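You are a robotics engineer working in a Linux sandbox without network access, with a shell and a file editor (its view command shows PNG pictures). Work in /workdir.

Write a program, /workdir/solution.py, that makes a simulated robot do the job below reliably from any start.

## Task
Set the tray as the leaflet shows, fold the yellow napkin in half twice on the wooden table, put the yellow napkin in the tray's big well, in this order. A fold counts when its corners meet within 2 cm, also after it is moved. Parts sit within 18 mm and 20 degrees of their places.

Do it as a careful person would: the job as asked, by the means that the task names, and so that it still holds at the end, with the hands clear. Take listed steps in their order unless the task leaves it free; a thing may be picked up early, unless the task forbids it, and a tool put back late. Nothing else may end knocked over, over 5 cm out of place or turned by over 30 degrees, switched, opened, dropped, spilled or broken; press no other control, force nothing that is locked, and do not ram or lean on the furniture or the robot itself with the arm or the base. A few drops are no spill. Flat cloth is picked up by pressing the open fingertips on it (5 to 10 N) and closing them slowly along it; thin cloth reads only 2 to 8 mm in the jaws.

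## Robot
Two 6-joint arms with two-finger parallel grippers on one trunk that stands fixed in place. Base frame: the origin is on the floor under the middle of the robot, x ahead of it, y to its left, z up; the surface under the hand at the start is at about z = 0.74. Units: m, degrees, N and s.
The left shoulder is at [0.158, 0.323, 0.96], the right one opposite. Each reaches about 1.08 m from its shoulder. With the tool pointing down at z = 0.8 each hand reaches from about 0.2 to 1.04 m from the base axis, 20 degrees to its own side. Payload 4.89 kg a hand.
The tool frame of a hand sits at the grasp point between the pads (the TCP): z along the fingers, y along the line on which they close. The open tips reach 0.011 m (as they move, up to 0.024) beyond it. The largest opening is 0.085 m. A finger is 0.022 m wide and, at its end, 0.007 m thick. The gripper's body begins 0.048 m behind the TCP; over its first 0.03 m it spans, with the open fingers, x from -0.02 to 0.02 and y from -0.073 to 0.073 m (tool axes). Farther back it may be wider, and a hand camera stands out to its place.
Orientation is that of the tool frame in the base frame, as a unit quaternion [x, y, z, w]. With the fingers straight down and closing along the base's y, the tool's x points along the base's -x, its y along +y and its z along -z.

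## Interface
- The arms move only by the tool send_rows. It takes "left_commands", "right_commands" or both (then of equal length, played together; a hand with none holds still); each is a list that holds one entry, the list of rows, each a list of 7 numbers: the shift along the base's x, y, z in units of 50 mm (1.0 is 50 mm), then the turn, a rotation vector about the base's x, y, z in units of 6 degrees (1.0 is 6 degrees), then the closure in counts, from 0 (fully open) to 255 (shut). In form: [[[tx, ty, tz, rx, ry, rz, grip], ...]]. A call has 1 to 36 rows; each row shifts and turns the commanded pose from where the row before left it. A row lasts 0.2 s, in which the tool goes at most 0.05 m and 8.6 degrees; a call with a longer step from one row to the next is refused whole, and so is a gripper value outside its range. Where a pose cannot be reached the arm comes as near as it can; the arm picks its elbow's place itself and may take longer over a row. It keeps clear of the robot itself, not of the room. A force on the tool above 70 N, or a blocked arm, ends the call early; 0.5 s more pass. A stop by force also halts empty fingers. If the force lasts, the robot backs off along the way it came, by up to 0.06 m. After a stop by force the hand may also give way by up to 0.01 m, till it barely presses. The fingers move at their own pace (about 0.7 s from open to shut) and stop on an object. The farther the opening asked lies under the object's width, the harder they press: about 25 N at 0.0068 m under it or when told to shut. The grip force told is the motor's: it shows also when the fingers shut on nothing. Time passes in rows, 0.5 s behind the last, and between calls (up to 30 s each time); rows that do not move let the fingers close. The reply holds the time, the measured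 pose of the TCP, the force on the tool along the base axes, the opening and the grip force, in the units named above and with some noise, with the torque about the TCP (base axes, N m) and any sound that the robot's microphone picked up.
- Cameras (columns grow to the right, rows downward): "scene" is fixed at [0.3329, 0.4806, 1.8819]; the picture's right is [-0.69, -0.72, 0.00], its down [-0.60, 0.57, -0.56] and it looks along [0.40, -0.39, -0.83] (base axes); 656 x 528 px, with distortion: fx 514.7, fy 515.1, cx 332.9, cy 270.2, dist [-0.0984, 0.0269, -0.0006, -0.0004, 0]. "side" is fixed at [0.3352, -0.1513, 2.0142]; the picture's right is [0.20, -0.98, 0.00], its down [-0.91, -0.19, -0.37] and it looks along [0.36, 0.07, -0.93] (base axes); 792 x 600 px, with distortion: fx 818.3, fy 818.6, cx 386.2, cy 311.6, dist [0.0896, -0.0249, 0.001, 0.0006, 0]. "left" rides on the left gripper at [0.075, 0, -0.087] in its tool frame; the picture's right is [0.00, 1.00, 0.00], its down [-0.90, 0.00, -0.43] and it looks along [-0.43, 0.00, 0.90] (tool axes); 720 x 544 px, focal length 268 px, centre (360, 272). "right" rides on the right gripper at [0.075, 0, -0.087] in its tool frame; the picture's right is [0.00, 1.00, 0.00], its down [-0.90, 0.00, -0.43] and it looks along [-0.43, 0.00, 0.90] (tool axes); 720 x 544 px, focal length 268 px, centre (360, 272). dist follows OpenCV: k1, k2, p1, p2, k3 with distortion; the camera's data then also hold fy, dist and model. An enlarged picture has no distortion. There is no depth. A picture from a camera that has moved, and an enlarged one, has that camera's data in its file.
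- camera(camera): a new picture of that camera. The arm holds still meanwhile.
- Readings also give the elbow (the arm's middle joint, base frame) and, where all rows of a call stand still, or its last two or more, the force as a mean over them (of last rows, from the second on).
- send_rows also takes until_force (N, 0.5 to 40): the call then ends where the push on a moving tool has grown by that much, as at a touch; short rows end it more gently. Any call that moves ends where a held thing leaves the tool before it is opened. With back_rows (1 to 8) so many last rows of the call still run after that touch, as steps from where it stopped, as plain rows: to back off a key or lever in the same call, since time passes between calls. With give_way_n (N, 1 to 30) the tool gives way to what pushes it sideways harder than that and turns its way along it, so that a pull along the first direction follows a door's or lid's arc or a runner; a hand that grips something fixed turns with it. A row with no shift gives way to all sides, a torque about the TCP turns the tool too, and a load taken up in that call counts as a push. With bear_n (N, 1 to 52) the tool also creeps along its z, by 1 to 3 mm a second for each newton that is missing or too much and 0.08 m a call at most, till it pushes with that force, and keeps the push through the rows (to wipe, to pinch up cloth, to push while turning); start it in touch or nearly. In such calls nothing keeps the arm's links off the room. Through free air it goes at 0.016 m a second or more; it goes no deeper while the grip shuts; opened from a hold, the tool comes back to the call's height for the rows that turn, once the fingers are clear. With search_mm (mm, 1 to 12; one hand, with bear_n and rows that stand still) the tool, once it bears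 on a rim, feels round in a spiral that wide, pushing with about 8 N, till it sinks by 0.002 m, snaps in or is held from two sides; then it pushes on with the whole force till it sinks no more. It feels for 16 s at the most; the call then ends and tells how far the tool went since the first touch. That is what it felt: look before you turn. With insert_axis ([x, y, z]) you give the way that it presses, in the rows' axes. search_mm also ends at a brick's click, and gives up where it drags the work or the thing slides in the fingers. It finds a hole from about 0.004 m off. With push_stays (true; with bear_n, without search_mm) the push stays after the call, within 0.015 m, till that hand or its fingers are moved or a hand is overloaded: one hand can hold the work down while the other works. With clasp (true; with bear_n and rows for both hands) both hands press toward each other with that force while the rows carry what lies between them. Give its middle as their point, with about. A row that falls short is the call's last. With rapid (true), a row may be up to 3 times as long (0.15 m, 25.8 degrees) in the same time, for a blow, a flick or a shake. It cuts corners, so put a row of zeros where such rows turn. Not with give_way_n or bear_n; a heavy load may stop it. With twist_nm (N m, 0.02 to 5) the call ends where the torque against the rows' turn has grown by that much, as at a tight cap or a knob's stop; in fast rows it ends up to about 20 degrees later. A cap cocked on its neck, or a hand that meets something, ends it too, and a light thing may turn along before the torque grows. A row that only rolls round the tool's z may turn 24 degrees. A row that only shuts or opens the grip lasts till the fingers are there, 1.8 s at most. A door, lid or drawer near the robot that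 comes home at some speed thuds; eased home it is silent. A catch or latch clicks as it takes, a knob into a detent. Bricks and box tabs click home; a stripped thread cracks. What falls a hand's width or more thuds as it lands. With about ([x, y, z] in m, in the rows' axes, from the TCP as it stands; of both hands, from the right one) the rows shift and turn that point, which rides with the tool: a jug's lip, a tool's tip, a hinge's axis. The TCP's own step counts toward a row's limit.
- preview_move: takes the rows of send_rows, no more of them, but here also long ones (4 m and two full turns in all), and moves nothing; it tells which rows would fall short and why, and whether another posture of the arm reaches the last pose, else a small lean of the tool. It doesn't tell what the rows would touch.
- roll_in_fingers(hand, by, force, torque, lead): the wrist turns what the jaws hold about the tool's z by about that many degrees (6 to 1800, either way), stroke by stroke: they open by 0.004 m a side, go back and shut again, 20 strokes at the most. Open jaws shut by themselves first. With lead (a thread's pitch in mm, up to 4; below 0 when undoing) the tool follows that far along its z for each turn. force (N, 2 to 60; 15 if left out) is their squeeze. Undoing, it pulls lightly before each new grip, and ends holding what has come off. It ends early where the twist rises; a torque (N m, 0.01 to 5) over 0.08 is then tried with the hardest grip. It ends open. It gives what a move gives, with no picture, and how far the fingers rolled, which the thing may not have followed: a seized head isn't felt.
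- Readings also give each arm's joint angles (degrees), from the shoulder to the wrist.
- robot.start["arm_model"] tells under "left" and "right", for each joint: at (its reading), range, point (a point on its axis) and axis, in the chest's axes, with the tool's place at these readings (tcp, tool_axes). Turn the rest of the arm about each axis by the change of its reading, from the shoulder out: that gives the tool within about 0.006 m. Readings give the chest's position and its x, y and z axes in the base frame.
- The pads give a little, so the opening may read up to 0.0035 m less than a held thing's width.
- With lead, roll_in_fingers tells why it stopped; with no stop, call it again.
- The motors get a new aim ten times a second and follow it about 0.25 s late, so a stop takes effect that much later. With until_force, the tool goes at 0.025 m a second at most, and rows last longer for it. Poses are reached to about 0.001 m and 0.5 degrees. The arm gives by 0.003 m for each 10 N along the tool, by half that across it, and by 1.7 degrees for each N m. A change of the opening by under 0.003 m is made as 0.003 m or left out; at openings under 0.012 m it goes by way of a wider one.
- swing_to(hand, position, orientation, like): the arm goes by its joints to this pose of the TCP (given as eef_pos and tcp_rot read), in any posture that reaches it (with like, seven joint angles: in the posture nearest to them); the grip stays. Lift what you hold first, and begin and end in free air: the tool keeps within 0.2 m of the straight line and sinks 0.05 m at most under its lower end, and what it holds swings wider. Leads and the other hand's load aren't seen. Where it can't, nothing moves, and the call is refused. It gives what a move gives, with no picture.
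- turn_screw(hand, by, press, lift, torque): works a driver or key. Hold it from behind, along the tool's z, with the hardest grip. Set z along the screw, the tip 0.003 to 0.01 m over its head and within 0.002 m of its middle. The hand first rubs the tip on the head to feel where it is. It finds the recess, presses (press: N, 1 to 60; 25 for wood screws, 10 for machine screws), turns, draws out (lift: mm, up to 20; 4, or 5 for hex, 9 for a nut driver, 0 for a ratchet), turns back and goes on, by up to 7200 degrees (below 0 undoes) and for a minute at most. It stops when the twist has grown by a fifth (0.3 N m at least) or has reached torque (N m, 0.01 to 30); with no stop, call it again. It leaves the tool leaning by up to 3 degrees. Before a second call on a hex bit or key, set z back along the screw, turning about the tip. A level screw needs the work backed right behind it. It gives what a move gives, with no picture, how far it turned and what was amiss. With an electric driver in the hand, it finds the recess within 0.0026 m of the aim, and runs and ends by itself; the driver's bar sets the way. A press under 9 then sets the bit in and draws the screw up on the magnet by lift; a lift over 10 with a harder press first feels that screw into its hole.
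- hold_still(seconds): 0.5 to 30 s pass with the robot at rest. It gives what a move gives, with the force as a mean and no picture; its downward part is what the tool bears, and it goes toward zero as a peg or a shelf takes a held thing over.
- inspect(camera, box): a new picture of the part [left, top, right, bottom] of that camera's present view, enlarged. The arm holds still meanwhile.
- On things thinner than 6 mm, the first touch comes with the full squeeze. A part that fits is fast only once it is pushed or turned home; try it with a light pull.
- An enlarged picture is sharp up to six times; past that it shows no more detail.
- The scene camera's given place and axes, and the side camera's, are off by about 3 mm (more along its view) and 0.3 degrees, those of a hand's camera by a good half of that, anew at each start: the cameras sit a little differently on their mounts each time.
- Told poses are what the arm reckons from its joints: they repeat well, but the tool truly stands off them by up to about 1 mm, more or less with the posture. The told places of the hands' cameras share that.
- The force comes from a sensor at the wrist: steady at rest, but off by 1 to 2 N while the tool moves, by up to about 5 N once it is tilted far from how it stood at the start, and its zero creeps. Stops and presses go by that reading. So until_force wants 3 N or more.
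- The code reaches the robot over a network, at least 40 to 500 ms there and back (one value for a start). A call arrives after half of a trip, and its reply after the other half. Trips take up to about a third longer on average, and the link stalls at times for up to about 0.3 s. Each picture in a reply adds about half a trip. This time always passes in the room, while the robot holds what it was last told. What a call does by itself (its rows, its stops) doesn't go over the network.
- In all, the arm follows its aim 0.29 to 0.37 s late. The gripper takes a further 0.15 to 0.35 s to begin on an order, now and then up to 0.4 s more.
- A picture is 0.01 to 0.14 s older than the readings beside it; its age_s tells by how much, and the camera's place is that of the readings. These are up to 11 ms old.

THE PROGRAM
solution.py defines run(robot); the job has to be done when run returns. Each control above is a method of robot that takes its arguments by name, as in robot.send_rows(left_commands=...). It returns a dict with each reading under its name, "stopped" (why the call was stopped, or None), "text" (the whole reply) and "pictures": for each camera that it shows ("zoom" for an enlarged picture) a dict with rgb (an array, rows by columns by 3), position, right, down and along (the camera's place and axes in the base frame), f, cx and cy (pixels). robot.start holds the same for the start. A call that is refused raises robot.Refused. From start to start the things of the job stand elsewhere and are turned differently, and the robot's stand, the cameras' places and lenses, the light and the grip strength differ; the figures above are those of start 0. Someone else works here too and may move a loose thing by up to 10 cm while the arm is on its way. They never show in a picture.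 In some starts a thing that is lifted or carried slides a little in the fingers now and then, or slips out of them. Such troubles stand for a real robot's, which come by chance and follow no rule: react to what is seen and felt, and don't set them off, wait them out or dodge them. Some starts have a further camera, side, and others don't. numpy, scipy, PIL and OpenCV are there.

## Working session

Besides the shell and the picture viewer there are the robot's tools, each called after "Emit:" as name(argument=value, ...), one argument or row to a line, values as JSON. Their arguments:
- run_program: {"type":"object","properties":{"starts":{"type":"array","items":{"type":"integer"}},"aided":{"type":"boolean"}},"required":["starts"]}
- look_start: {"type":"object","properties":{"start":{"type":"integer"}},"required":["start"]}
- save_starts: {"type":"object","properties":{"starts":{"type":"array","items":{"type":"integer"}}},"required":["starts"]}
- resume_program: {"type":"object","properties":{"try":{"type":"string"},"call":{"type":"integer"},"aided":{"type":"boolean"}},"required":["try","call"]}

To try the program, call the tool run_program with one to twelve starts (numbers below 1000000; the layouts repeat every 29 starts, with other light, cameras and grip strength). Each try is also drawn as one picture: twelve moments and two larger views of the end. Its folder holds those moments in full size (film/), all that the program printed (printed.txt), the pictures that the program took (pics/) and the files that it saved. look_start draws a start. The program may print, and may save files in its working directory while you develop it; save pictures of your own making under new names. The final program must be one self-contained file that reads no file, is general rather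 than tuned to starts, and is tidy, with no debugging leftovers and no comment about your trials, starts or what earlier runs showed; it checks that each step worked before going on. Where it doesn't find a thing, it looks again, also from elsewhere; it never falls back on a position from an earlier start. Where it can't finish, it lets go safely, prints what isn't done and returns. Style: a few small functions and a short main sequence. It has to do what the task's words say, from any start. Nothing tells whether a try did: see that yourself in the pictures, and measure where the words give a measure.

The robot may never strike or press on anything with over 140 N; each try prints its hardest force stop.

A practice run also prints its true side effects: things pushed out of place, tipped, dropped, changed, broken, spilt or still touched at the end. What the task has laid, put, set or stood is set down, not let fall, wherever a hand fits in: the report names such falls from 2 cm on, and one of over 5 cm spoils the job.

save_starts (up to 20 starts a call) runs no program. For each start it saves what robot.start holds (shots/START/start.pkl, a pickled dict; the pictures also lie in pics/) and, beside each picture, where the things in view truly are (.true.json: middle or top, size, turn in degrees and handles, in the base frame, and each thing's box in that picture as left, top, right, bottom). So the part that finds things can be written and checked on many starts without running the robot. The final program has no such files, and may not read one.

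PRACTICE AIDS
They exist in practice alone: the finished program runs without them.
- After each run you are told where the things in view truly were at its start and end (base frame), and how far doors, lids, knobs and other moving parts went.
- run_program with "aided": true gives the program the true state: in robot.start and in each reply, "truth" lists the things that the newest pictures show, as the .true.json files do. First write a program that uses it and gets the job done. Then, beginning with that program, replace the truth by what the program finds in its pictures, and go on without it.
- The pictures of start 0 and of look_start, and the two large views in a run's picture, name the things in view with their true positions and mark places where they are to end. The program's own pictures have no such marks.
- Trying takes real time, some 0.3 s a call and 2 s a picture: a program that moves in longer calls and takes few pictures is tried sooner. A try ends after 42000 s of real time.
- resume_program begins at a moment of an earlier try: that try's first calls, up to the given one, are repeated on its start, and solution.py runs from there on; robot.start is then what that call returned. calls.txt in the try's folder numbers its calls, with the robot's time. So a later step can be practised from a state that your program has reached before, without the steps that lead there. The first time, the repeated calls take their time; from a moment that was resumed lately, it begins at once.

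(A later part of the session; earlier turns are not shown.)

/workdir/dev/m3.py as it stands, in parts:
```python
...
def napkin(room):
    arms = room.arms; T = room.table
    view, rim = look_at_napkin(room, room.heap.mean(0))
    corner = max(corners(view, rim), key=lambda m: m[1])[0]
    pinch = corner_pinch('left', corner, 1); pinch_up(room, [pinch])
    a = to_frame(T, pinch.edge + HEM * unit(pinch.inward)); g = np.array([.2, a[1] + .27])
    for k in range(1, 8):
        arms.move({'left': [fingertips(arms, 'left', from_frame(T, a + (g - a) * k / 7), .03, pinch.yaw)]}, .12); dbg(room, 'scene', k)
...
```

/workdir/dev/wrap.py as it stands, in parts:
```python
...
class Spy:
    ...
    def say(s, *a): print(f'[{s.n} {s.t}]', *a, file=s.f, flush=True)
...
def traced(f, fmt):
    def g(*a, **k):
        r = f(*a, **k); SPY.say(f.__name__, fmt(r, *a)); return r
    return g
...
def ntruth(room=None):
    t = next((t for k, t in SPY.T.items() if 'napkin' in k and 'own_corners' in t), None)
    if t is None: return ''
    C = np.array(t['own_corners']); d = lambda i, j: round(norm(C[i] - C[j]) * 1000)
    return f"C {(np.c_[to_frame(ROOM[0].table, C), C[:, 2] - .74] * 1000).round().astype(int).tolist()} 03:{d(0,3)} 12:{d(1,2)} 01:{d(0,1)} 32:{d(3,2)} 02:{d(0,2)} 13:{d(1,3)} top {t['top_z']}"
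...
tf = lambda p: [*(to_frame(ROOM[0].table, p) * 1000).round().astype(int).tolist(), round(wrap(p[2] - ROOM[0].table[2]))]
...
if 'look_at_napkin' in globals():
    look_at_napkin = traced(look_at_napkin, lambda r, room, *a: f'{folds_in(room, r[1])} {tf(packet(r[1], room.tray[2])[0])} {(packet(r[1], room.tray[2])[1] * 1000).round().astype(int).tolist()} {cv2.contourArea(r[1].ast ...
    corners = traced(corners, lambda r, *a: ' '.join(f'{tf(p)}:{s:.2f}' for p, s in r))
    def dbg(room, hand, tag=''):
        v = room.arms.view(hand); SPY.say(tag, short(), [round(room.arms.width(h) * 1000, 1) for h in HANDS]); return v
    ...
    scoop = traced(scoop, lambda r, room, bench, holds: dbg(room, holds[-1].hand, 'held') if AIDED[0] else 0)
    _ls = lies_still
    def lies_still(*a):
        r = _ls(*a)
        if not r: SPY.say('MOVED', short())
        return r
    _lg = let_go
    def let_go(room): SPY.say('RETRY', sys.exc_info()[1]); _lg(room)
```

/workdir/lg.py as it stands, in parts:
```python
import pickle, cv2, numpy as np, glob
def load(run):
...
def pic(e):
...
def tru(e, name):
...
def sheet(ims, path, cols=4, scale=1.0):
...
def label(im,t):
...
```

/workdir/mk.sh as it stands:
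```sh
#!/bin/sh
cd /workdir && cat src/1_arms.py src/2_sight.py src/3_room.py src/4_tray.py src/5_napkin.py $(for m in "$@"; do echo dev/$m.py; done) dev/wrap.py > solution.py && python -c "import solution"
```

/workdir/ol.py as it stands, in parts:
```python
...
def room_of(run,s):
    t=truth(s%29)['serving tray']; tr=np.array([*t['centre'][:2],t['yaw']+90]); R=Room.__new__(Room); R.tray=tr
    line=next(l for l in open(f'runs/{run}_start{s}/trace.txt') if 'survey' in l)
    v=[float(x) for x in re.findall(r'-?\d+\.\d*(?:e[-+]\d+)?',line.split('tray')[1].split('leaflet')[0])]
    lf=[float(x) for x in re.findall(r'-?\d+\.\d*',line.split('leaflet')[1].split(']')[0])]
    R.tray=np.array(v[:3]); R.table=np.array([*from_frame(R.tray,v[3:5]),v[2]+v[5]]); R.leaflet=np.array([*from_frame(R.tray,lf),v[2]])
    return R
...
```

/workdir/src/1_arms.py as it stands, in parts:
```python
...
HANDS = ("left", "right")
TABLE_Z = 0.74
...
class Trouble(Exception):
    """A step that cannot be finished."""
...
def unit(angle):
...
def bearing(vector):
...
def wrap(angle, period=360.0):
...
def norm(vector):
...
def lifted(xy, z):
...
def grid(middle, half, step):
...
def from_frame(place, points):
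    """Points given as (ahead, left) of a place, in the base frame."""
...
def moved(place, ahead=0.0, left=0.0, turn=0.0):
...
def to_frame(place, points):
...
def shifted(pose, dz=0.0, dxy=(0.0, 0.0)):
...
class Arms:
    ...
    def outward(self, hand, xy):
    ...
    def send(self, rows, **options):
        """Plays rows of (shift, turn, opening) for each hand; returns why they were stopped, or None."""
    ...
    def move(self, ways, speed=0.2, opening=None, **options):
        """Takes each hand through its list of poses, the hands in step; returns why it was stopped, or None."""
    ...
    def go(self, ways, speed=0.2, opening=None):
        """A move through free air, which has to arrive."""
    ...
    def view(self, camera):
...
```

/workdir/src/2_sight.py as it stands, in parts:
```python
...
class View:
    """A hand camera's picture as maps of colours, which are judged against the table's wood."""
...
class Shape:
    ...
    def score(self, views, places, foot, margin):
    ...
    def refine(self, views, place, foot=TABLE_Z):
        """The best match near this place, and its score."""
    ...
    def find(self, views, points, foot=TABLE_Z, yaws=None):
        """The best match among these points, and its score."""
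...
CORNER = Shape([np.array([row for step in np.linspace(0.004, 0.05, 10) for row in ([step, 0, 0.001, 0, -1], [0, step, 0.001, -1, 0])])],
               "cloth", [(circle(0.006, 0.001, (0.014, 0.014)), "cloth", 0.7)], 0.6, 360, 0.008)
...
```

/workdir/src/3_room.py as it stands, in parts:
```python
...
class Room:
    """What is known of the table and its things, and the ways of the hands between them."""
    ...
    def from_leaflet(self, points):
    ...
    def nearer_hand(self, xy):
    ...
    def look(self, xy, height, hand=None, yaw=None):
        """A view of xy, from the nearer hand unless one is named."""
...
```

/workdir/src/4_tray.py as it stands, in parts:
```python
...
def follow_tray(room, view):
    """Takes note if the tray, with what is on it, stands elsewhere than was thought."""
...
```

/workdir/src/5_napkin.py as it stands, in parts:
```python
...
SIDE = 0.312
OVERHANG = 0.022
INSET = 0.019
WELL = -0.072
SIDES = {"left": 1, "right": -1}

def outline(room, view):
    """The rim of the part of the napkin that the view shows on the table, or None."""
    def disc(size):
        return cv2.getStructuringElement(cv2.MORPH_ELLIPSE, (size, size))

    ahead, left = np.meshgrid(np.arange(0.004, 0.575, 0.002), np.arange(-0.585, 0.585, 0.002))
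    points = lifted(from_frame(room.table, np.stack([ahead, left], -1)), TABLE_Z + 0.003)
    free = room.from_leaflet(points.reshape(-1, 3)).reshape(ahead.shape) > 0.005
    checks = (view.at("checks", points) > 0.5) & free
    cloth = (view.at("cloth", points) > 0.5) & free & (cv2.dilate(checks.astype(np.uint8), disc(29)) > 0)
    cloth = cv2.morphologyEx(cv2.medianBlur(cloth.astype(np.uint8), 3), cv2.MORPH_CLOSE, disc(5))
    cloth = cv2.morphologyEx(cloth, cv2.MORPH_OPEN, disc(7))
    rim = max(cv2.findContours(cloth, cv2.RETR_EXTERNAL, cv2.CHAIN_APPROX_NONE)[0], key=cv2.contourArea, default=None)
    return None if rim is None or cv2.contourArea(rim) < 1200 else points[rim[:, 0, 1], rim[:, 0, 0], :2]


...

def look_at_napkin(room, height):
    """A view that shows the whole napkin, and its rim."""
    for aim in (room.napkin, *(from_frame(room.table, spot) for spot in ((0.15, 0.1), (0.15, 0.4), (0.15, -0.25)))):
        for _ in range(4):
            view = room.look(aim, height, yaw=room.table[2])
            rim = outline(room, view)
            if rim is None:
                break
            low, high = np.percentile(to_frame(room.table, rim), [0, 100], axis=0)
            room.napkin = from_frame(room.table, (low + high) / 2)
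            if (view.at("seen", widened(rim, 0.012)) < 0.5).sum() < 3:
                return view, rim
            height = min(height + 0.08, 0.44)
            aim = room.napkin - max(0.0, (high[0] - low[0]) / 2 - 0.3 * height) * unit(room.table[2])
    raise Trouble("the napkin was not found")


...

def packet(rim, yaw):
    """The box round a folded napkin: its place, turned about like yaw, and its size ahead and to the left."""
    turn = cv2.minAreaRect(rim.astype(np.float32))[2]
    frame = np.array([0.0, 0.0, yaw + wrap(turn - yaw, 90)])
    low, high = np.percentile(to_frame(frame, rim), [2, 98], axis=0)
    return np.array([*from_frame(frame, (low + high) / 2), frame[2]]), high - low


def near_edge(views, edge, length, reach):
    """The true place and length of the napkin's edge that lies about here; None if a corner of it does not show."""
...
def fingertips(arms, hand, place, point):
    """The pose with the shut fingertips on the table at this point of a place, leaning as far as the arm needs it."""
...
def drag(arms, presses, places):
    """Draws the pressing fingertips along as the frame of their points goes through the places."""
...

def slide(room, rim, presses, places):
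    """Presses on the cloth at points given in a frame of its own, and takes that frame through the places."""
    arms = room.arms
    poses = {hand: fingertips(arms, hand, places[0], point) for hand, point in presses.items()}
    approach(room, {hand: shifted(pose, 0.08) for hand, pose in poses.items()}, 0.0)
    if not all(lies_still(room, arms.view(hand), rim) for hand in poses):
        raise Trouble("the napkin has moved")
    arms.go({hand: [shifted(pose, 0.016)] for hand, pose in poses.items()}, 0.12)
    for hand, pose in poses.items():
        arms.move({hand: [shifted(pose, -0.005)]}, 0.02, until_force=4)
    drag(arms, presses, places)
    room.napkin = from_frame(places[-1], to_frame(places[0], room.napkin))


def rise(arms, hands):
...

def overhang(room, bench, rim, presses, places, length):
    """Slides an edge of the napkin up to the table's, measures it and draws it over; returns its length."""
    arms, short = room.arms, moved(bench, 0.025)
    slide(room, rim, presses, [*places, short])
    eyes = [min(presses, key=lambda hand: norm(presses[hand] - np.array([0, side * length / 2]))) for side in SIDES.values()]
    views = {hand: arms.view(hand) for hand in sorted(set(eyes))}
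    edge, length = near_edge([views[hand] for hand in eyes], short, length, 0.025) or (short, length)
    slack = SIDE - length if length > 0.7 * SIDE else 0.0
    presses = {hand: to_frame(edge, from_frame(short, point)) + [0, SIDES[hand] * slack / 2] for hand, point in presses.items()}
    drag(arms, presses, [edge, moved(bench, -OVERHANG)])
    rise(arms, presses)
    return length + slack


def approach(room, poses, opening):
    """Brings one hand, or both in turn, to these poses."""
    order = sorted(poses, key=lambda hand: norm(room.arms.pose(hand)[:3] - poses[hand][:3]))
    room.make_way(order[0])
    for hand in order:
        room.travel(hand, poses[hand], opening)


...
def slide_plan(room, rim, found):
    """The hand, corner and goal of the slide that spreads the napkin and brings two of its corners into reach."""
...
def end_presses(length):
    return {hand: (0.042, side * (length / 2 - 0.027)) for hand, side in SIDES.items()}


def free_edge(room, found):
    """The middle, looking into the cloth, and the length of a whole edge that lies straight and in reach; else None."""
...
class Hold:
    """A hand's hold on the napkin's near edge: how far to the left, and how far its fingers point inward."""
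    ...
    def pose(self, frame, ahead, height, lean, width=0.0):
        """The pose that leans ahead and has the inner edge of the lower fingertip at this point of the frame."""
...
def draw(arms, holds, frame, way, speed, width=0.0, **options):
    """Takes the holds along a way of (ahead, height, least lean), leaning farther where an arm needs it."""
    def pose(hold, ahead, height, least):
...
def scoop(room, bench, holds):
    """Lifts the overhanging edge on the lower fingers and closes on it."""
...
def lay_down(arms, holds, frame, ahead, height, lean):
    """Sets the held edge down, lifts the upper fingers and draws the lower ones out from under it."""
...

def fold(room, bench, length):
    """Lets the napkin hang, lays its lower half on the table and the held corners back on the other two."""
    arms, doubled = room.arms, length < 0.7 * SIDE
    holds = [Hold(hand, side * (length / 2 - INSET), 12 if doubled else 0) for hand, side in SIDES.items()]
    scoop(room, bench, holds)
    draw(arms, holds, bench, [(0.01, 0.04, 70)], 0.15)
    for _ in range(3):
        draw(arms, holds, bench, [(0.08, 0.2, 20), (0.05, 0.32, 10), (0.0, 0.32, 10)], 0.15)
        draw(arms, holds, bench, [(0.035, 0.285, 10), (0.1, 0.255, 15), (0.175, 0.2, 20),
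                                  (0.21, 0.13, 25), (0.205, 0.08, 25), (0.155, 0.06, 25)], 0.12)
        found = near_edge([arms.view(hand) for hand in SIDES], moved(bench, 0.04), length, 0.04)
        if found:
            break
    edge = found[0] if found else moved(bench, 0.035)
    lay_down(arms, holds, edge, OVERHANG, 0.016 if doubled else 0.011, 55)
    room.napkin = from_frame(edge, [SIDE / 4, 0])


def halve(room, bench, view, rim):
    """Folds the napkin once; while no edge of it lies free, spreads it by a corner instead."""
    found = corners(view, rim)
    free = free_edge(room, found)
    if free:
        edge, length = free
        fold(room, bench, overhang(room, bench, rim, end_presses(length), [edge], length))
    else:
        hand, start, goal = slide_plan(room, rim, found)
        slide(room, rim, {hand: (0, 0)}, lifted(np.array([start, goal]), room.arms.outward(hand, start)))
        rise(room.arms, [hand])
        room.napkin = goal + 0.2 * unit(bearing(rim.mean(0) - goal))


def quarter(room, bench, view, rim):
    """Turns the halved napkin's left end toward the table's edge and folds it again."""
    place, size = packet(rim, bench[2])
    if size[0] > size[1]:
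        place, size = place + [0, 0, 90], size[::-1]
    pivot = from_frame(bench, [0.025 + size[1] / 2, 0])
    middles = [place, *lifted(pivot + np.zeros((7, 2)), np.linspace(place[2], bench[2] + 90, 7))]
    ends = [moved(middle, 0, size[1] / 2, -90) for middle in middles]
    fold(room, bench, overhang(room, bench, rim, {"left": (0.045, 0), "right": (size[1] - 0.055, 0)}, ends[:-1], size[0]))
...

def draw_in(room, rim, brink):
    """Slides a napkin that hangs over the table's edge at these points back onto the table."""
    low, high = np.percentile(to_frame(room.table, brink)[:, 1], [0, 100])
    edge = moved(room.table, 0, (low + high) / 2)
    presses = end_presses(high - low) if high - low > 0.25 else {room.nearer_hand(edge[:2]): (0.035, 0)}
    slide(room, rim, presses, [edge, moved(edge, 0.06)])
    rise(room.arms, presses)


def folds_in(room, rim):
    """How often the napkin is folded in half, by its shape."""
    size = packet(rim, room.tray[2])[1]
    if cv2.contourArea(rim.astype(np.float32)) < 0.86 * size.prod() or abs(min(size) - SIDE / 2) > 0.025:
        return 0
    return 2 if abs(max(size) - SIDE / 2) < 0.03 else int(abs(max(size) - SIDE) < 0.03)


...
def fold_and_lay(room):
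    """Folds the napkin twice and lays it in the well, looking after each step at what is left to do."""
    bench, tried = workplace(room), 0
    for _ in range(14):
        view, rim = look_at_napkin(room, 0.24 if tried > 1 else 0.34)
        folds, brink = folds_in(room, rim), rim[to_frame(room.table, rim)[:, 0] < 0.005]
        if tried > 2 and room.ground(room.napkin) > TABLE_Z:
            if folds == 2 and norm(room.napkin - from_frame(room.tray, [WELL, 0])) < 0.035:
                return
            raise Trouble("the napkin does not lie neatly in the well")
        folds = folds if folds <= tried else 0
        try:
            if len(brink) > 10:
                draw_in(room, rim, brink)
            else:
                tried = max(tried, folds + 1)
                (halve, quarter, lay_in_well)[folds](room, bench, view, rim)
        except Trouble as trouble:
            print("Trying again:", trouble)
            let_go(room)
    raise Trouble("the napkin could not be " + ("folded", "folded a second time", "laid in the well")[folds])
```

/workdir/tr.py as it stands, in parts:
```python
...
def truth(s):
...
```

View /workdir/pics/a.png

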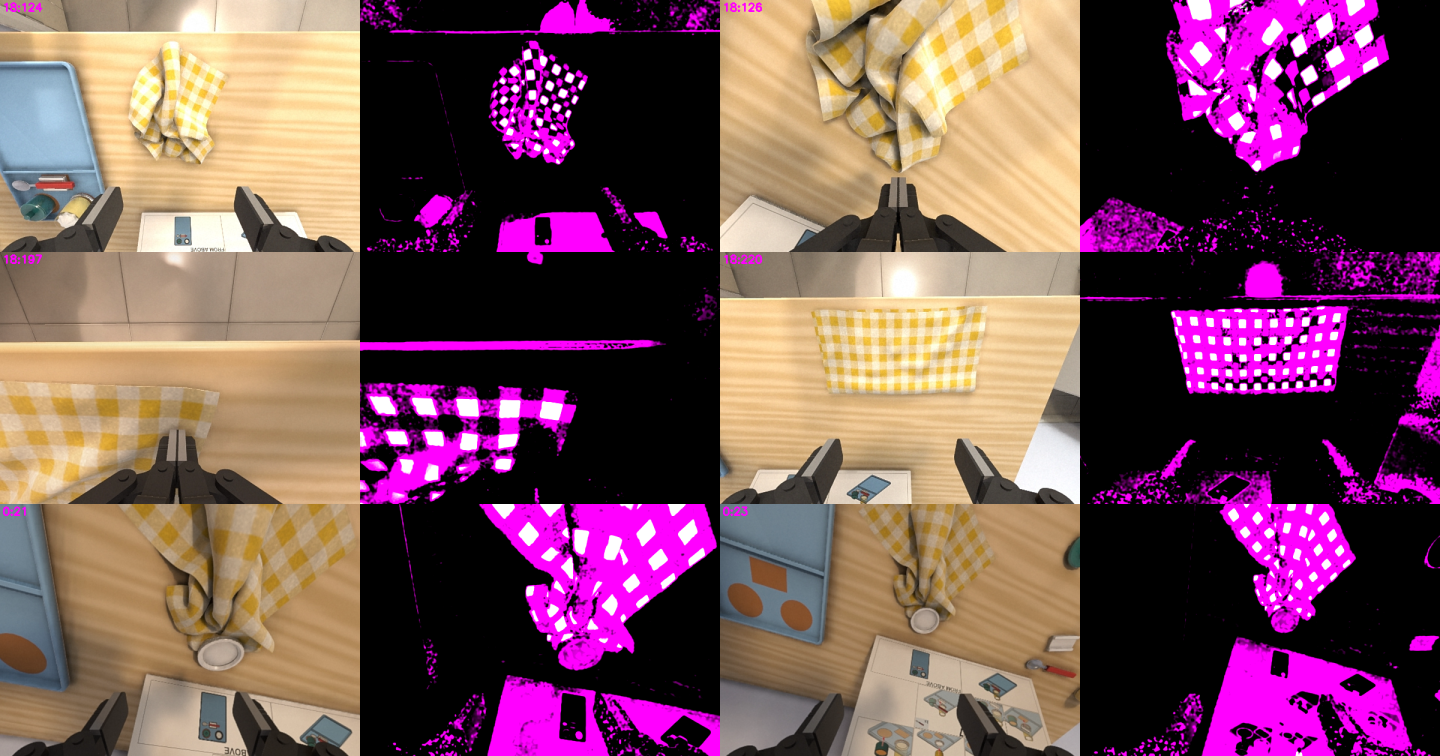

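```bash
cd /workdir && python - <<'EOF'
s=open('src/5_napkin.py').read()
def between(a,b,new):
    global s
    i=s.index(a); j=s.index(b,i) if b else len(s)
    s=s[:i]+new+s[j:]
between('def outline(','def packet(','''class Cloth(View):
    """A view redrawn as a map of the table top, in which the napkin's checks are joined to one patch."""
    STEP, ORIGIN = 0.002, np.array([-0.06, -0.585])

    def __init__(self, room, view):
        def disc(size):
            return cv2.getStructuringElement(cv2.MORPH_ELLIPSE, (size, size))

        self.place, self.focal, self.table = view.place, view.focal, room.table
        cells = np.moveaxis(np.mgrid[:320, :586], 0, -1) * self.STEP + self.ORIGIN
        points = lifted(from_frame(room.table, cells), TABLE_Z + 0.002)
        free = (cells[..., 0] > 0.003) & (room.from_leaflet(points.reshape(-1, 3)).reshape(cells.shape[:2]) > 0.005)
        seen = view.at("seen", points)
        checks = cv2.morphologyEx(np.uint8((view.at("checks", points) * seen > 0.5) & free), cv2.MORPH_OPEN, disc(3))
        patch = np.uint8((view.at("cloth", points) * seen > 0.5) & free) & cv2.dilate(checks, disc(29)) | checks
        patch = cv2.morphologyEx(cv2.medianBlur(patch, 3), cv2.MORPH_OPEN, np.ones((3, 3)))
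        patch = cv2.morphologyEx(patch, cv2.MORPH_CLOSE, disc(19))
        self.maps = {"seen": seen, "cloth": cv2.GaussianBlur(np.float32(patch), (0, 0), 0.6)}
        rims = cv2.findContours(cv2.morphologyEx(patch, cv2.MORPH_OPEN, disc(7)), cv2.RETR_EXTERNAL, cv2.CHAIN_APPROX_NONE)[0]
        rim = max(rims, key=cv2.contourArea, default=np.zeros((0, 1, 2), int))
        self.rim = points[rim[:, 0, 1], rim[:, 0, 0], :2]

    def at(self, colour, points):
        cells = (to_frame(self.table, points) - self.ORIGIN) / self.STEP
        return map_coordinates(self.maps[colour], np.moveaxis(cells, -1, 0), order=1)

    def widened(self, margin):
        return self.rim + margin * (self.rim - self.rim.mean(0)) / norm(self.rim - self.rim.mean(0))[:, None]

    def lies_still(self, later):
        """Whether the napkin's rim fits a later view here about as well as anywhere near."""
        shifts = grid(np.zeros(2), 0.1, 0.01)
        inner, outer = (self.widened(margin)[::4] + shifts[:, None] for margin in (-0.01, 0.01))
        seen = later.at("seen", inner) * later.at("seen", outer)
        fits = ((later.at("cloth", inner) - later.at("cloth", outer)) * seen).sum(1) / (seen.sum(1) + 10)
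        return fits[norm(shifts) < 0.012].max() > max(0.2, fits.max() - 0.15)

    def corners(self):
        """The right-angled corners with their scores; the cloth lies between a corner's yaw and its left."""
        places = np.concatenate([lifted(self.rim[::2], yaw) for yaw in range(0, 360, 10)])
        scores, found = CORNER.score([self], places, TABLE_Z, CORNER.blur), []
        while scores.max() > 0.5:
            found.append(CORNER.refine([self], places[scores.argmax()]))
            scores[norm(places[:, :2] - places[scores.argmax(), :2]) < 0.04] = 0
        return [(place, score) for place, score in found if score > CORNER.good]


def look_at_napkin(room, height):
    """A view that shows the whole napkin."""
    for aim in (room.napkin, *(from_frame(room.table, spot) for spot in ((0.15, 0.1), (0.15, 0.4), (0.15, -0.25)))):
        for _ in range(4):
            cloth = Cloth(room, room.look(aim, height, yaw=room.table[2]))
            if len(cloth.rim) < 130:
                break
            low, high = np.percentile(to_frame(room.table, cloth.rim), [0, 100], axis=0)
            room.napkin = from_frame(room.table, (low + high) / 2)
            if (cloth.at("seen", cloth.widened(0.012)) < 0.5).sum() < 3:
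                return cloth
            height = min(height + 0.08, 0.44)
            aim = room.napkin - max(0.0, (high[0] - low[0]) / 2 - 0.3 * height) * unit(room.table[2])
    raise Trouble("the napkin was not found")


''')
open('src/5_napkin.py','w').write(s)
EOF
cat > oc.py <<'EOF'
"""old map against Cloth at true flat corners"""
from ol import *
import time
for run,ss in (('027',(1,3,4,6,9,12,18)),('026',(0,5,11,16,18))):
  for s in ss:
    R=room_of(run,s); A=[]; F=[]; prev=None; LS=[]
    for e in load(f'runs/{run}_start{s}'):
        t=tru(e,'napkin'); tags=e['tag'].split('<')
        if not t or 'dbg' in tags or not any(k in tags for k in ('overhang','fold','look_at_napkin','slide')) or 'scoop' in tags: continue
        v=View(pic(e)); c=Cloth(R,v); C=np.array(t['own_corners']); d=lambda i,j: norm(C[i]-C[j])
        if 'look_at_napkin' in tags:
            prev=c
            if min(max(d(0,3),d(1,2)),max(d(0,1),d(3,2)))<.02 and len(F)<5:
                sz=packet(c.rim,R.tray[2])[1]; F.append(f"{(sz*1000).round().astype(int).tolist()}{cv2.contourArea(c.rim.astype(np.float32))/sz.prod():.2f}".replace(' ',''))
        elif 'slide' in tags: LS.append(int(prev.lies_still(c))); continue
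        for k in range(4):
            if C[k,2]>.7435 or to_frame(R.table,C[k])[0]<.012 or min(d(k,j) for j in range(4) if j!=k)<.03 or v.at('seen',C[k][None])[0]<.5: continue
            r=[CORNER.find([w],grid(C[k],.008,.004)) for w in (v,c)]
            if max(r[0][1],r[1][1])>.75: A.append([x for p,sc in r for x in (sc,norm(p[:2]-C[k,:2])*1000 if p is not None else 9)])
    A=np.array(A); print(run,s,len(A),'old',np.percentile(A[:,0],[10,50]).round(2),np.percentile(A[:,1],[50,90]).round(1),'new',np.percentile(A[:,2],[10,50]).round(2),np.percentile(A[:,3],[50,90]).round(1),*F,''.join(map(str,LS)))
EOF
time python oc.py
```

```text
027 1 18 old [0.89 0.95] [2.9 4.3] new [0.82 0.86] [3.2 3.8] [156,314]0.96 [159,162]0.96 [164,162]0.93 11111111
027 3 11 old [0.93 0.97] [1.6 3.2] new [0.82 0.86] [2.9 4.5] [157,320]0.95 [162,168]0.94 [160,168]0.95 [166,175]0.93 11111111
027 4 10 old [0.93 0.97] [2.2 5. ] new [0.84 0.85] [2.3 4.5] [157,320]0.96 [158,161]0.97 [166,170]0.89 111111
027 6 23 old [0.86 0.98] [2.3 3.4] new [0.78 0.85] [2.3 2.9] [163,324]0.95 [162,322]0.96 [164,172]0.94 [176,168]0.92 11111111111111
027 9 16 old [0.8  0.95] [3.5 7. ] new [0.73 0.85] [3.3 7.4] [159,320]0.95 [164,168]0.96 [166,164]0.97 1111111111
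027 12 10 old [0.94 0.98] [3.7 6. ] new [0.81 0.85] [2.9 4.9] [159,320]0.96 [164,166]0.96 [169,168]0.96 111111
027 18 19 old [0.83 0.94] [1.3 2.5] new [0.8  0.86] [2.  3.2] [157,316]0.96 [164,165]0.94 [165,167]0.94 [164,166]0.95 [165,166]0.94 1111111111111111
026 0 36 old [0.79 0.88] [2.3 3.7] new [0.77 0.85] [2.9 4. ] 11111111111111111
026 5 6 old [0.86 0.99] [1.6 4.2] new [0.8  0.86] [2.  3.2] [160,322]0.95 [138,164]0.96 [170,178]0.95 1111111
026 11 4 old [0.99 0.99] [2.8 4.5] new [0.88 0.88] [2.9 4.4] [153,311]0.96 [155,156]0.97 [167,164]0.97 111111
026 16 6 old [0.98 0.99] [2.2 2.9] new [0.86 0.87] [1.8 3.5] [158,314]0.96 [159,163]0.96 [160,163]0.96 11111111
026 18 18 old [0.84 0.94] [1.5 2.7] new [0.78 0.86] [1.  5.9] 11
real	0m43.233s
user	1m13.294s
sys	0m0.424s
```

```bash
cd /workdir && sed -i 's/"cloth": cv2.GaussianBlur(np.float32(patch), (0, 0), 0.6)}/"cloth": np.float32(patch)}/' src/5_napkin.py && python - <<'EOF'
s=open('oc.py').read()
s=s.replace("elif 'slide' in tags: LS.append(int(prev.lies_still(c))); continue","""elif 'slide' in tags:
            import copy; n=0
            for a in range(0,360,45):
              for m in (.02,.06):
                q=copy.copy(prev); q.rim=prev.rim+m*unit(a); n+=q.lies_still(c)
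            LS.append(f'{int(prev.lies_still(c))}/{n} '); continue""").replace(",*F,",",")
open('oc.py','w').write(s)
EOF
python oc.py
```

```text
027 1 18 old [0.89 0.95] [2.9 4.3] new [0.95 0.98] [3.3 4.1] 1/3 1/1 1/1 1/3 1/1 1/1 1/3 1/0 
027 3 11 old [0.93 0.97] [1.6 3.2] new [0.94 0.98] [2.7 3.9] 1/4 1/0 1/4 1/2 1/1 1/1 1/3 1/2 
027 4 10 old [0.93 0.97] [2.2 5. ] new [0.95 0.98] [2.3 4.5] 1/2 1/2 1/4 1/1 1/3 1/1 
027 6 25 old [0.84 0.98] [2.3 5. ] new [0.83 0.95] [2.3 4.7] 1/3 1/3 1/2 1/1 1/4 1/1 1/0 1/0 1/0 1/3 1/2 1/1 1/3 1/1 
027 9 16 old [0.8  0.95] [3.5 7. ] new [0.83 0.96] [3.3 7.5] 1/2 1/4 1/3 1/1 1/3 1/2 1/5 1/1 1/3 1/0 
027 12 10 old [0.94 0.98] [3.7 6. ] new [0.93 0.98] [3.5 6. ] 1/3 1/3 1/1 1/0 1/0 1/2 
027 18 22 old [0.73 0.91] [1.3 2.6] new [0.79 0.97] [2.1 4.3] 1/2 1/3 1/1 1/0 1/2 1/1 1/3 1/1 1/3 1/0 1/0 1/0 1/2 1/2 1/2 1/2 
026 0 37 old [0.79 0.87] [2.3 3.7] new [0.85 0.97] [3.1 4. ] 1/2 1/1 1/1 1/1 1/3 1/1 1/1 1/2 1/7 1/0 1/1 1/7 1/0 1/1 1/7 1/0 1/1 
026 5 6 old [0.86 0.99] [1.6 4.2] new [0.92 0.98] [1.7 3.5] 1/2 1/3 1/1 1/4 1/1 1/2 1/0 
026 11 4 old [0.99 0.99] [2.8 4.5] new [0.99 1.  ] [2.8 4.5] 1/2 1/1 1/2 1/1 1/3 1/1 
026 16 6 old [0.98 0.99] [2.2 2.9] new [0.99 0.99] [2.  3.5] 1/2 1/1 1/4 1/1 1/1 1/1 1/1 1/0 
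026 18 18 old [0.84 0.94] [1.5 2.7] new [0.86 0.96] [1.1 6. ] 1/2 1/2 
```

```bash
cd /workdir && python - <<'EOF'
s=open('src/5_napkin.py').read()
def between(a,b,new):
    global s
    i=s.index(a); j=s.index(b,i) if b else len(s)
    s=s[:i]+new+s[j:]
def rep(a,b):
    global s
    assert a in s, a
    s=s.replace(a,b)
rep('def slide(room, rim, presses, places):','def slide(room, cloth, presses, places):')
rep('if not all(lies_still(room, arms.view(hand), rim) for hand in poses):','if not all(cloth.lies_still(Cloth(room, arms.view(hand))) for hand in poses):')
between('def overhang(','def approach(','''def overhang(room, bench, cloth, presses, places, length, reach):
    """Slides an edge of the napkin up to the table's, measures it and draws it this far over; returns the bench there and its length."""
    arms, short = room.arms, moved(bench, 0.025)
    slide(room, cloth, presses, [*places, short])
    eyes = [min(presses, key=lambda hand: norm(presses[hand] - np.array([0, side * length / 2]))) for side in SIDES.values()]
    views = {hand: Cloth(room, arms.view(hand)) for hand in sorted(set(eyes))}
    found = near_edge([views[hand] for hand in eyes], short, length, 0.03)
    if not found and norm(places[0][:2] - short[:2]) > 0.03:
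        raise Trouble("the napkin's edge did not come along straight")
    edge, length = found or (short, length)
    bench, slack = moved(bench, 0, to_frame(bench, edge)[1]), SIDE - length if length > 0.7 * SIDE else 0.0
    presses = {hand: to_frame(edge, from_frame(short, point)) + [0, SIDES[hand] * slack / 2] for hand, point in presses.items()}
    drag(arms, presses, [edge, moved(bench, -reach)])
    rise(arms, presses)
    return bench, length + slack


''')
rep('(0.042, side * (length / 2 - 0.027))','(0.034, side * (length / 2 - 0.027))')
between('def fold(','def folds_in(','''def fold(room, bench, length):
    """Lets the napkin hang, lays its lower half on the table and the held corners back on the other two."""
    arms, doubled = room.arms, length < 0.7 * SIDE
    holds = [Hold(hand, side * (length / 2 - INSET), 12 if doubled else 0) for hand, side in SIDES.items()]
    scoop(room, bench, holds)
    draw(arms, holds, bench, [(0.01, 0.04, 70)], 0.15)
    for _ in range(3):
        draw(arms, holds, bench, [(0.08, 0.2, 20), (0.05, 0.32, 10), (0.012, 0.32, 10)], 0.15)
        draw(arms, holds, bench, [(0.047, 0.285, 10), (0.112, 0.255, 15), (0.187, 0.2, 20),
                                  (0.217, 0.13, 25), (0.212, 0.08, 25), (0.162, 0.06, 25)], 0.12)
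        found = near_edge([Cloth(room, arms.view(hand)) for hand in SIDES], moved(bench, 0.04), length, 0.04)
        if found:
            break
    edge, lower = found or (moved(bench, 0.03), length)
    if doubled:
        edge = moved(edge, 0, (length - lower) / 2)
    lay_down(arms, holds, edge, OVERHANG, 0.016 if doubled else 0.011, 55)
    room.napkin = from_frame(edge, [SIDE / 4, 0])


def halve(room, bench, cloth):
    """Folds the napkin once; while no edge of it lies free, spreads it by a corner instead."""
    found = cloth.corners()
    free = free_edge(room, found)
    if free:
        edge, length = free
        fold(room, *overhang(room, bench, cloth, end_presses(length), [edge], length, OVERHANG))
    else:
        hand, start, goal = slide_plan(room, cloth.rim, found)
        slide(room, cloth, {hand: (0, 0)}, lifted(np.array([start, goal]), room.arms.outward(hand, start)))
        rise(room.arms, [hand])
        room.napkin = goal + 0.2 * unit(bearing(cloth.rim.mean(0) - goal))


def quarter(room, bench, cloth):
    """Turns the halved napkin's left end toward the table's edge and folds it again."""
    place, size = packet(cloth.rim, bench[2])
    if size[0] > size[1]:
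        place, size = place + [0, 0, 90], size[::-1]
    pivot = from_frame(bench, [0.025 + size[1] / 2, 0])
    middles = [place, *(np.array([*pivot, yaw]) for yaw in np.linspace(place[2], bench[2] + 90, 7)[:-1])]
    ends = [moved(middle, 0, size[1] / 2, -90) for middle in middles]
    fold(room, *overhang(room, bench, cloth, {"left": (0.045, 0), "right": (size[1] - 0.055, 0)}, ends, size[0], OVERHANG))


def lay_in_well(room, bench, cloth):
    """Lifts the folded napkin by its four corners and lays it out along the diagonal of the big well."""
    arms, (place, size) = room.arms, packet(cloth.rim, bench[2])
    follow_tray(room, room.look(room.tray[:2], 0.36, "right"))
    bench, length = overhang(room, bench, cloth, {"right": (0.05, 0)}, [moved(place, -size[0] / 2)], size[1], 0.028)
    hold = Hold("right", 0.026 - length / 2, 20)
    scoop(room, bench, [hold])
    draw(arms, [hold], bench, [(0.01, 0.04, 70), (0.05, 0.12, 40)], 0.12)
    hold.splay -= 45
    draw(arms, [hold], bench, [(0.08, 0.23, 0)], 0.12)
    hold.left, well = 0.0, moved(room.tray, WELL, 0, -45)
    draw(arms, [hold], well, [(0.1, 0.23, 0)], 0.15)
    draw(arms, [hold], well, [(0.11, 0.18, 0), (0.07, 0.137, 15)], 0.1)
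    lay_down(arms, [hold], well, -0.072, 0.02, 40)
    room.napkin = well[:2]


def draw_in(room, cloth, brink):
    """Slides a napkin that hangs over the table's edge at these points back onto the table."""
    low, high = np.percentile(to_frame(room.table, brink)[:, 1], [0, 100])
    edge = moved(room.table, 0, (low + high) / 2)
    presses = end_presses(high - low) if high - low > 0.25 else {room.nearer_hand(edge[:2]): (0.035, 0)}
    slide(room, cloth, presses, [edge, moved(edge, 0.06)])
    rise(room.arms, presses)


''')
rep('''    for _ in range(14):
        view, rim = look_at_napkin(room, 0.24 if tried > 1 else 0.34)
        folds, brink = folds_in(room, rim), rim[to_frame(room.table, rim)[:, 0] < 0.005]''','''    for _ in range(18):
        cloth = look_at_napkin(room, 0.24 if tried > 1 else 0.34)
        folds, brink = folds_in(room, cloth.rim), cloth.rim[to_frame(room.table, cloth.rim)[:, 0] < 0.005]''')
rep('draw_in(room, rim, brink)\n            else','draw_in(room, cloth, brink)\n            else')
rep('[folds](room, bench, view, rim)','[folds](room, bench, cloth)')
open('src/5_napkin.py','w').write(s)
s=open('dev/wrap.py').read()
rep("look_at_napkin, lambda r, room, *a: f'{folds_in(room, r[1])} {tf(packet(r[1], room.tray[2])[0])} {(packet(r[1], room.tray[2])[1] * 1000).round().astype(int).tolist()} {cv2.contourArea(r[1].astype(np.float32)) / packet(r[1], room.tray[2])[1].prod():.2f} '","look_at_napkin, lambda r, room, *a: f'{folds_in(room, r.rim)} {tf(packet(r.rim, room.tray[2])[0])} {(packet(r.rim, room.tray[2])[1] * 1000).round().astype(int).tolist()} {cv2.contourArea(r.rim.astype(np.float32)) / packet(r.rim, room.tray[2])[1].prod():.2f} '")
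rep("corners = traced(corners,","Cloth.corners = traced(Cloth.corners,")
rep("""    _ls = lies_still
    def lies_still(*a):
        r = _ls(*a)
        if not r: SPY.say('MOVED', short())
        return r
""","")
rep("def let_go(room): SPY.say('RETRY', sys.exc_info()[1]); _lg(room)","def let_go(room): SPY.say('RETRY', sys.exc_info()[1], [round(room.arms.width(h) * 1000, 1) for h in HANDS], short()); _lg(room)")
open('dev/wrap.py','w').write(s)
EOF
cat > dev/m6.py <<'EOF'

def run(robot):
    room = Room(robot); arms = room.arms
    room.table, room.tray, room.leaflet = np.array([0.601,-0.045,-0.2]), np.array([0.823,-0.368,0.]), np.array([0.995,0.03,0.])
    b = np.array([0.59921105, -0.0059431, 0.18306321]); bench = moved(b, 0, to_frame(b, moved(room.table, 0, .04))[1])
    holds = [Hold(hand, side * (SIDE / 2 - INSET), 0) for hand, side in SIDES.items()]
    width, lean, gap = 0.056, 74, 0.004
    approach(room, {hold.hand: hold.pose(bench, -0.02, 0.1, 0, width) for hold in holds}, width)
    dbg(room, 'right', 'above')
    draw(arms, holds, bench, [(-0.06, 0.04, lean), (-0.045, -0.03, lean), (-0.015, -0.03, lean)], 0.12, width)
    for h in HANDS: dbg(room, h, 'near')
    draw(arms, holds, bench, [(-gap, -0.03, lean)], 0.02, width, until_force=5)
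    for p in [(-gap, -0.03), (-gap, -0.02), (-gap - 0.004, -0.01), (-gap - 0.006, -0.001), (-gap, 0.001)]:
        draw(arms, holds, bench, [(*p, lean)], 0.03, width)
        for h in HANDS: dbg(room, h, str(p))
EOF
./mk.sh m6
```

```text
(no output)
```

Emit:
resume_program(
  try="runs/027_start9",
  call=281,
  aided=true,
)

```text
start 9: the program ran to its end; ended at 450 s after 23 calls; force stops 0; side effects: napkin is still touched; picture: runs/028_start9/film.png
truly, at the start (base frame, m): small saucer middle [0.923, 0.101, 0.745], turned 91.0 degrees; small pudding glass middle [0.66, 0.156, 0.774], turned -62.0 degrees; crumb pot middle [0.764, 0.287, 0.757], turned -110.0 degrees; spoon rest middle [0.815, 0.181, 0.746], turned -115.0 degrees; crumb pot lid middle [0.913, 0.234, 0.753], turned -170.0 degrees; red sundae spoon middle [1.028, 0.399, 0.746], turned 73.0 degrees; yellow napkin middle [0.777, -0.093, 0.756], its own corners [[0.81, -0.051, 0.741], [0.849, -0.118, 0.751], [0.801, -0.212, 0.741], [0.685, -0.005, 0.741]], 33% lying open; wooden table top [0.897, -0.045, 0.74], turned -90.0 degrees; tray's big well top [0.753, -0.37, 0.745], turned -90.0 degrees; serving tray middle [0.825, -0.37, 0.749], turned -90.0 degrees
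truly, at the end (base frame, m): small saucer middle [0.953, -0.318, 0.749], turned 60.0 degrees; small pudding glass middle [0.952, -0.317, 0.783], turned -107.0 degrees; crumb pot middle [0.954, -0.417, 0.762], turned -141.0 degrees; spoon rest middle [0.891, -0.369, 0.751], turned -90.0 degrees; crumb pot lid middle [0.955, -0.416, 0.787], turned 146.0 degrees; red sundae spoon middle [0.89, -0.388, 0.76], turned -90.0 degrees; yellow napkin middle [0.727, -0.001, 0.743], its own corners [[0.837, 0.03, 0.741], [0.871, -0.142, 0.742], [0.577, -0.157, 0.747], [0.587, 0.147, 0.744]], 82% lying open; wooden table top [0.897, -0.045, 0.74], turned -90.0 degrees; tray's big well top [0.753, -0.37, 0.745], turned -90.0 degrees; serving tray middle [0.825, -0.37, 0.749], turned -90.0 degrees
```

```bash
cd /workdir; cut -c1-140 runs/028_start9/trace.txt | sed 's/\[\[.*\], \(\[[-0-9, ]*\], \[[-0-9, ]*\]\)\]/\1/' | awk 'NR%2==1'; python - <<'EOF'
from lg import *
L=load('runs/028_start9'); ims=[]
for e in L[1:]:
    ims.append(label(pic(e)['rgb'][200:420,210:510].copy(),f"{e['n']} {e['cam']}"))
sheet(ims[0::2]+ims[1::2],'pics/a.png',6,.85)
EOF
```

```text
[4 437.2] above [-18, -115, -15], [-14, 195, -23] [56.0, 56.3]
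[7 441.2] near [-18, -115, -15], [-14, 195, -23] [56.0, 56.3]
[11 443.8] (-0.004, -0.03) [-18, -115, -15], [-14, 195, -24] [56.0, 56.3]
[14 445.2] (-0.004, -0.02) [-18, -115, -15], [-14, 194, -17] [56.0, 56.3]
[17 446.6] (-0.008, -0.01) [-23, -113, -4], [-18, 193, -3] [56.0, 56.3]
[20 448.0] (-0.01, -0.001) [-24, -114, 4], [-16, 194, 1] [56.0, 56.3]
[23 449.5] (-0.004, 0.001) [-24, -112, 7], [-15, 192, 4] [57.7, 56.3]
```

View /workdir/pics/a.png

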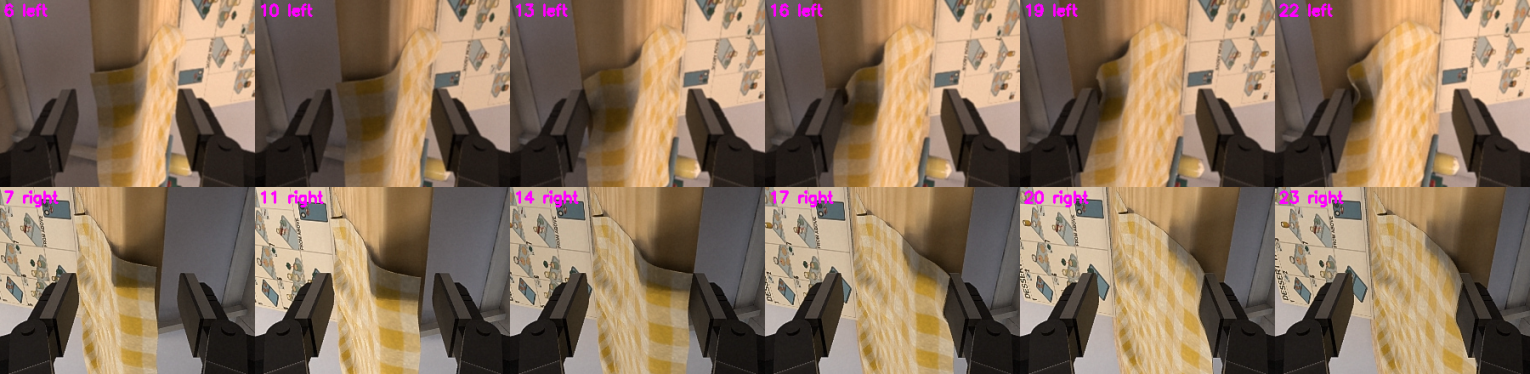

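```bash
cd /workdir && python - <<'EOF'
s=open('dev/m6.py').read()
i=s.index("    dbg(room, 'right', 'above')")
s=s[:i]+'''    draw(arms, holds, bench, [(-0.06, 0.04, lean), (-0.045, -0.033, lean), (-0.015, -0.033, lean)], 0.12, width)
    draw(arms, holds, bench, [(-gap + .001, -0.033, lean)], 0.02, width, until_force=5)
    for p in [(-.003, -0.029), (-.007, -0.023), (-.011, -0.017), (-.012, -0.009), (-.011, -0.002), (-gap, 0.001)]:
        draw(arms, holds, bench, [(*p, lean)], 0.03, width)
        dbg(room, 'left', str(p))
    steps = np.linspace(width, 0, 9)
    arms.send({hold.hand: [((hold.pose(bench, 0, 0, lean, b) - hold.pose(bench, 0, 0, lean, a))[:3], np.zeros(3), max(0.0, b - 0.012))
                           for a, b in zip(steps, [*steps[1:], 0.0])] for hold in holds})
    dbg(room, 'left', 'shut')
'''
open('dev/m6.py','w').write(s)
EOF
./mk.sh m6; cat > sq.py <<'EOF'
import sys
from lg import *
L=load(glob.glob('runs/'+sys.argv[1]+'*')[0])
sheet([label(pic(e)['rgb'][200:420,230:490].copy(),f"{e['n']} {e['cam']}") for e in L],'pics/a.png',7,.8)
EOF
```

```text
(no output)
```

Emit:
resume_program(
  try="runs/027_start9",
  call=281,
  aided=true,
)

```text
start 9: the program ran to its end; ended at 453 s after 19 calls; force stops 0; side effects: napkin is still touched; picture: runs/029_start9/film.png
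truly, at the start (base frame, m): small saucer middle [0.923, 0.101, 0.745], turned 91.0 degrees; small pudding glass middle [0.66, 0.156, 0.774], turned -62.0 degrees; crumb pot middle [0.764, 0.287, 0.757], turned -110.0 degrees; spoon rest middle [0.815, 0.181, 0.746], turned -115.0 degrees; crumb pot lid middle [0.913, 0.234, 0.753], turned -170.0 degrees; red sundae spoon middle [1.028, 0.399, 0.746], turned 73.0 degrees; yellow napkin middle [0.777, -0.093, 0.756], its own corners [[0.81, -0.051, 0.741], [0.849, -0.118, 0.751], [0.801, -0.212, 0.741], [0.685, -0.005, 0.741]], 33% lying open; wooden table top [0.897, -0.045, 0.74], turned -90.0 degrees; tray's big well top [0.753, -0.37, 0.745], turned -90.0 degrees; serving tray middle [0.825, -0.37, 0.749], turned -90.0 degrees
truly, at the end (base frame, m): small saucer middle [0.953, -0.318, 0.749], turned 60.0 degrees; small pudding glass middle [0.952, -0.317, 0.783], turned -107.0 degrees; crumb pot middle [0.954, -0.417, 0.762], turned -141.0 degrees; spoon rest middle [0.891, -0.369, 0.751], turned -90.0 degrees; crumb pot lid middle [0.955, -0.416, 0.787], turned 146.0 degrees; red sundae spoon middle [0.89, -0.388, 0.76], turned -90.0 degrees; yellow napkin middle [0.727, -0.001, 0.743], its own corners [[0.837, 0.03, 0.741], [0.871, -0.142, 0.742], [0.586, -0.157, 0.744], [0.598, 0.143, 0.74]], 80% lying open; wooden table top [0.897, -0.045, 0.74], turned -90.0 degrees; tray's big well top [0.753, -0.37, 0.745], turned -90.0 degrees; serving tray middle [0.825, -0.37, 0.749], turned -90.0 degrees
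```

```bash
cd /workdir && cut -c1-140 runs/029_start9/trace.txt | sed 's/\[\[.*\], \(\[[-0-9, ]*\], \[[-0-9, ]*\]\)\]/\1/'; python sq.py 029
```

```text
[7 443.6] (-0.003, -0.029) [-18, -115, -15], [-14, 195, -24] [56.0, 56.3]
[9 444.9] (-0.007, -0.023) [-18, -115, -15], [-16, 194, -21] [56.0, 56.3]
[11 446.2] (-0.011, -0.017) [-18, -114, -14], [-20, 195, -14] [56.0, 56.3]
[13 447.5] (-0.012, -0.009) [-22, -113, -5], [-18, 194, -8] [56.0, 56.3]
[15 448.7] (-0.011, -0.002) [-23, -113, 3], [-19, 194, 0] [56.0, 56.3]
[17 450.0] (-0.004, 0.001) [-13, -111, 12], [-9, 192, 6] [56.0, 56.3]
[19 452.7] shut [-15, -112, 4], [-4, 188, 0] [0.0, 2.0]
[19 452.7] real 70
```

View /workdir/pics/a.png

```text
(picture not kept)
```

```bash
cd /workdir && python -c "
from tr import truth
print(truth(9)['wooden table'])" && python - <<'EOF'
s=open('dev/m6.py').read()
i=s.index("    approach(room")
s=s[:i]+'''    presses = {h: (0.042, sd * .13) for h, sd in SIDES.items()}
    at = moved(bench, -0.022)
    poses = {hand: fingertips(arms, hand, at, point) for hand, point in presses.items()}
    arms.go({hand: [shifted(pose, 0.016)] for hand, pose in poses.items()}, 0.12)
    for hand, pose in poses.items():
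        arms.move({hand: [shifted(pose, -0.005)]}, 0.02, until_force=4)
    for u in (.02, -.012, -.015, -.018, -.021, -.024, .03):
        to = moved(bench, u); drag(arms, presses, [at, to]); at = to; dbg(room, 'left', str(u))
    rise(arms, presses)
    approach(room, {hold.hand: hold.pose(bench, -0.02, 0.1, 0, width) for hold in holds}, width)
    draw(arms, holds, bench, [(-0.06, 0.04, lean), (-0.045, -0.025, lean), (-0.012, -0.025, lean)], 0.12, width)
    for hold in holds:
        draw(arms, [hold], bench, [(0.012, -0.025, lean)], 0.015, width, until_force=3.5)
        SPY.say(hold.hand, 'touch', to_frame(bench, arms.pose(hold.hand)) - to_frame(bench, hold.pose(bench, 0, -.025, lean, width)), arms.reply[hold.hand + '_ft_force'], arms.reply['stopped'])
        draw(arms, [hold], bench, [(-0.012, -0.025, lean)], 0.05, width)
'''
open('dev/m6.py','w').write(s)
EOF
./mk.sh m6
```

```text
{'name': 'wooden table', 'top': [0.897, -0.045, 0.74], 'size': [1.17, 0.575], 'yaw': -90.0}
```

Emit:
resume_program(
  try="runs/027_start9",
  call=281,
  aided=true,
)

```text
start 9: the program ran to its end; ended at 469 s after 26 calls; force stops 0; side effects: none; picture: runs/030_start9/film.png
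truly, at the start (base frame, m): small saucer middle [0.923, 0.101, 0.745], turned 91.0 degrees; small pudding glass middle [0.66, 0.156, 0.774], turned -62.0 degrees; crumb pot middle [0.764, 0.287, 0.757], turned -110.0 degrees; spoon rest middle [0.815, 0.181, 0.746], turned -115.0 degrees; crumb pot lid middle [0.913, 0.234, 0.753], turned -170.0 degrees; red sundae spoon middle [1.028, 0.399, 0.746], turned 73.0 degrees; yellow napkin middle [0.777, -0.093, 0.756], its own corners [[0.81, -0.051, 0.741], [0.849, -0.118, 0.751], [0.801, -0.212, 0.741], [0.685, -0.005, 0.741]], 33% lying open; wooden table top [0.897, -0.045, 0.74], turned -90.0 degrees; tray's big well top [0.753, -0.37, 0.745], turned -90.0 degrees; serving tray middle [0.825, -0.37, 0.749], turned -90.0 degrees
truly, at the end (base frame, m): small saucer middle [0.953, -0.318, 0.749], turned 60.0 degrees; small pudding glass middle [0.952, -0.317, 0.783], turned -107.0 degrees; crumb pot middle [0.954, -0.417, 0.762], turned -141.0 degrees; spoon rest middle [0.891, -0.369, 0.751], turned -90.0 degrees; crumb pot lid middle [0.955, -0.416, 0.787], turned 146.0 degrees; red sundae spoon middle [0.89, -0.388, 0.76], turned -90.0 degrees; yellow napkin middle [0.741, -0.001, 0.746], its own corners [[0.835, 0.032, 0.741], [0.873, -0.144, 0.742], [0.626, -0.162, 0.741], [0.621, 0.151, 0.741]], 73% lying open; wooden table top [0.897, -0.045, 0.74], turned -90.0 degrees; tray's big well top [0.753, -0.37, 0.745], turned -90.0 degrees; serving tray middle [0.825, -0.37, 0.749], turned -90.0 degrees
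```

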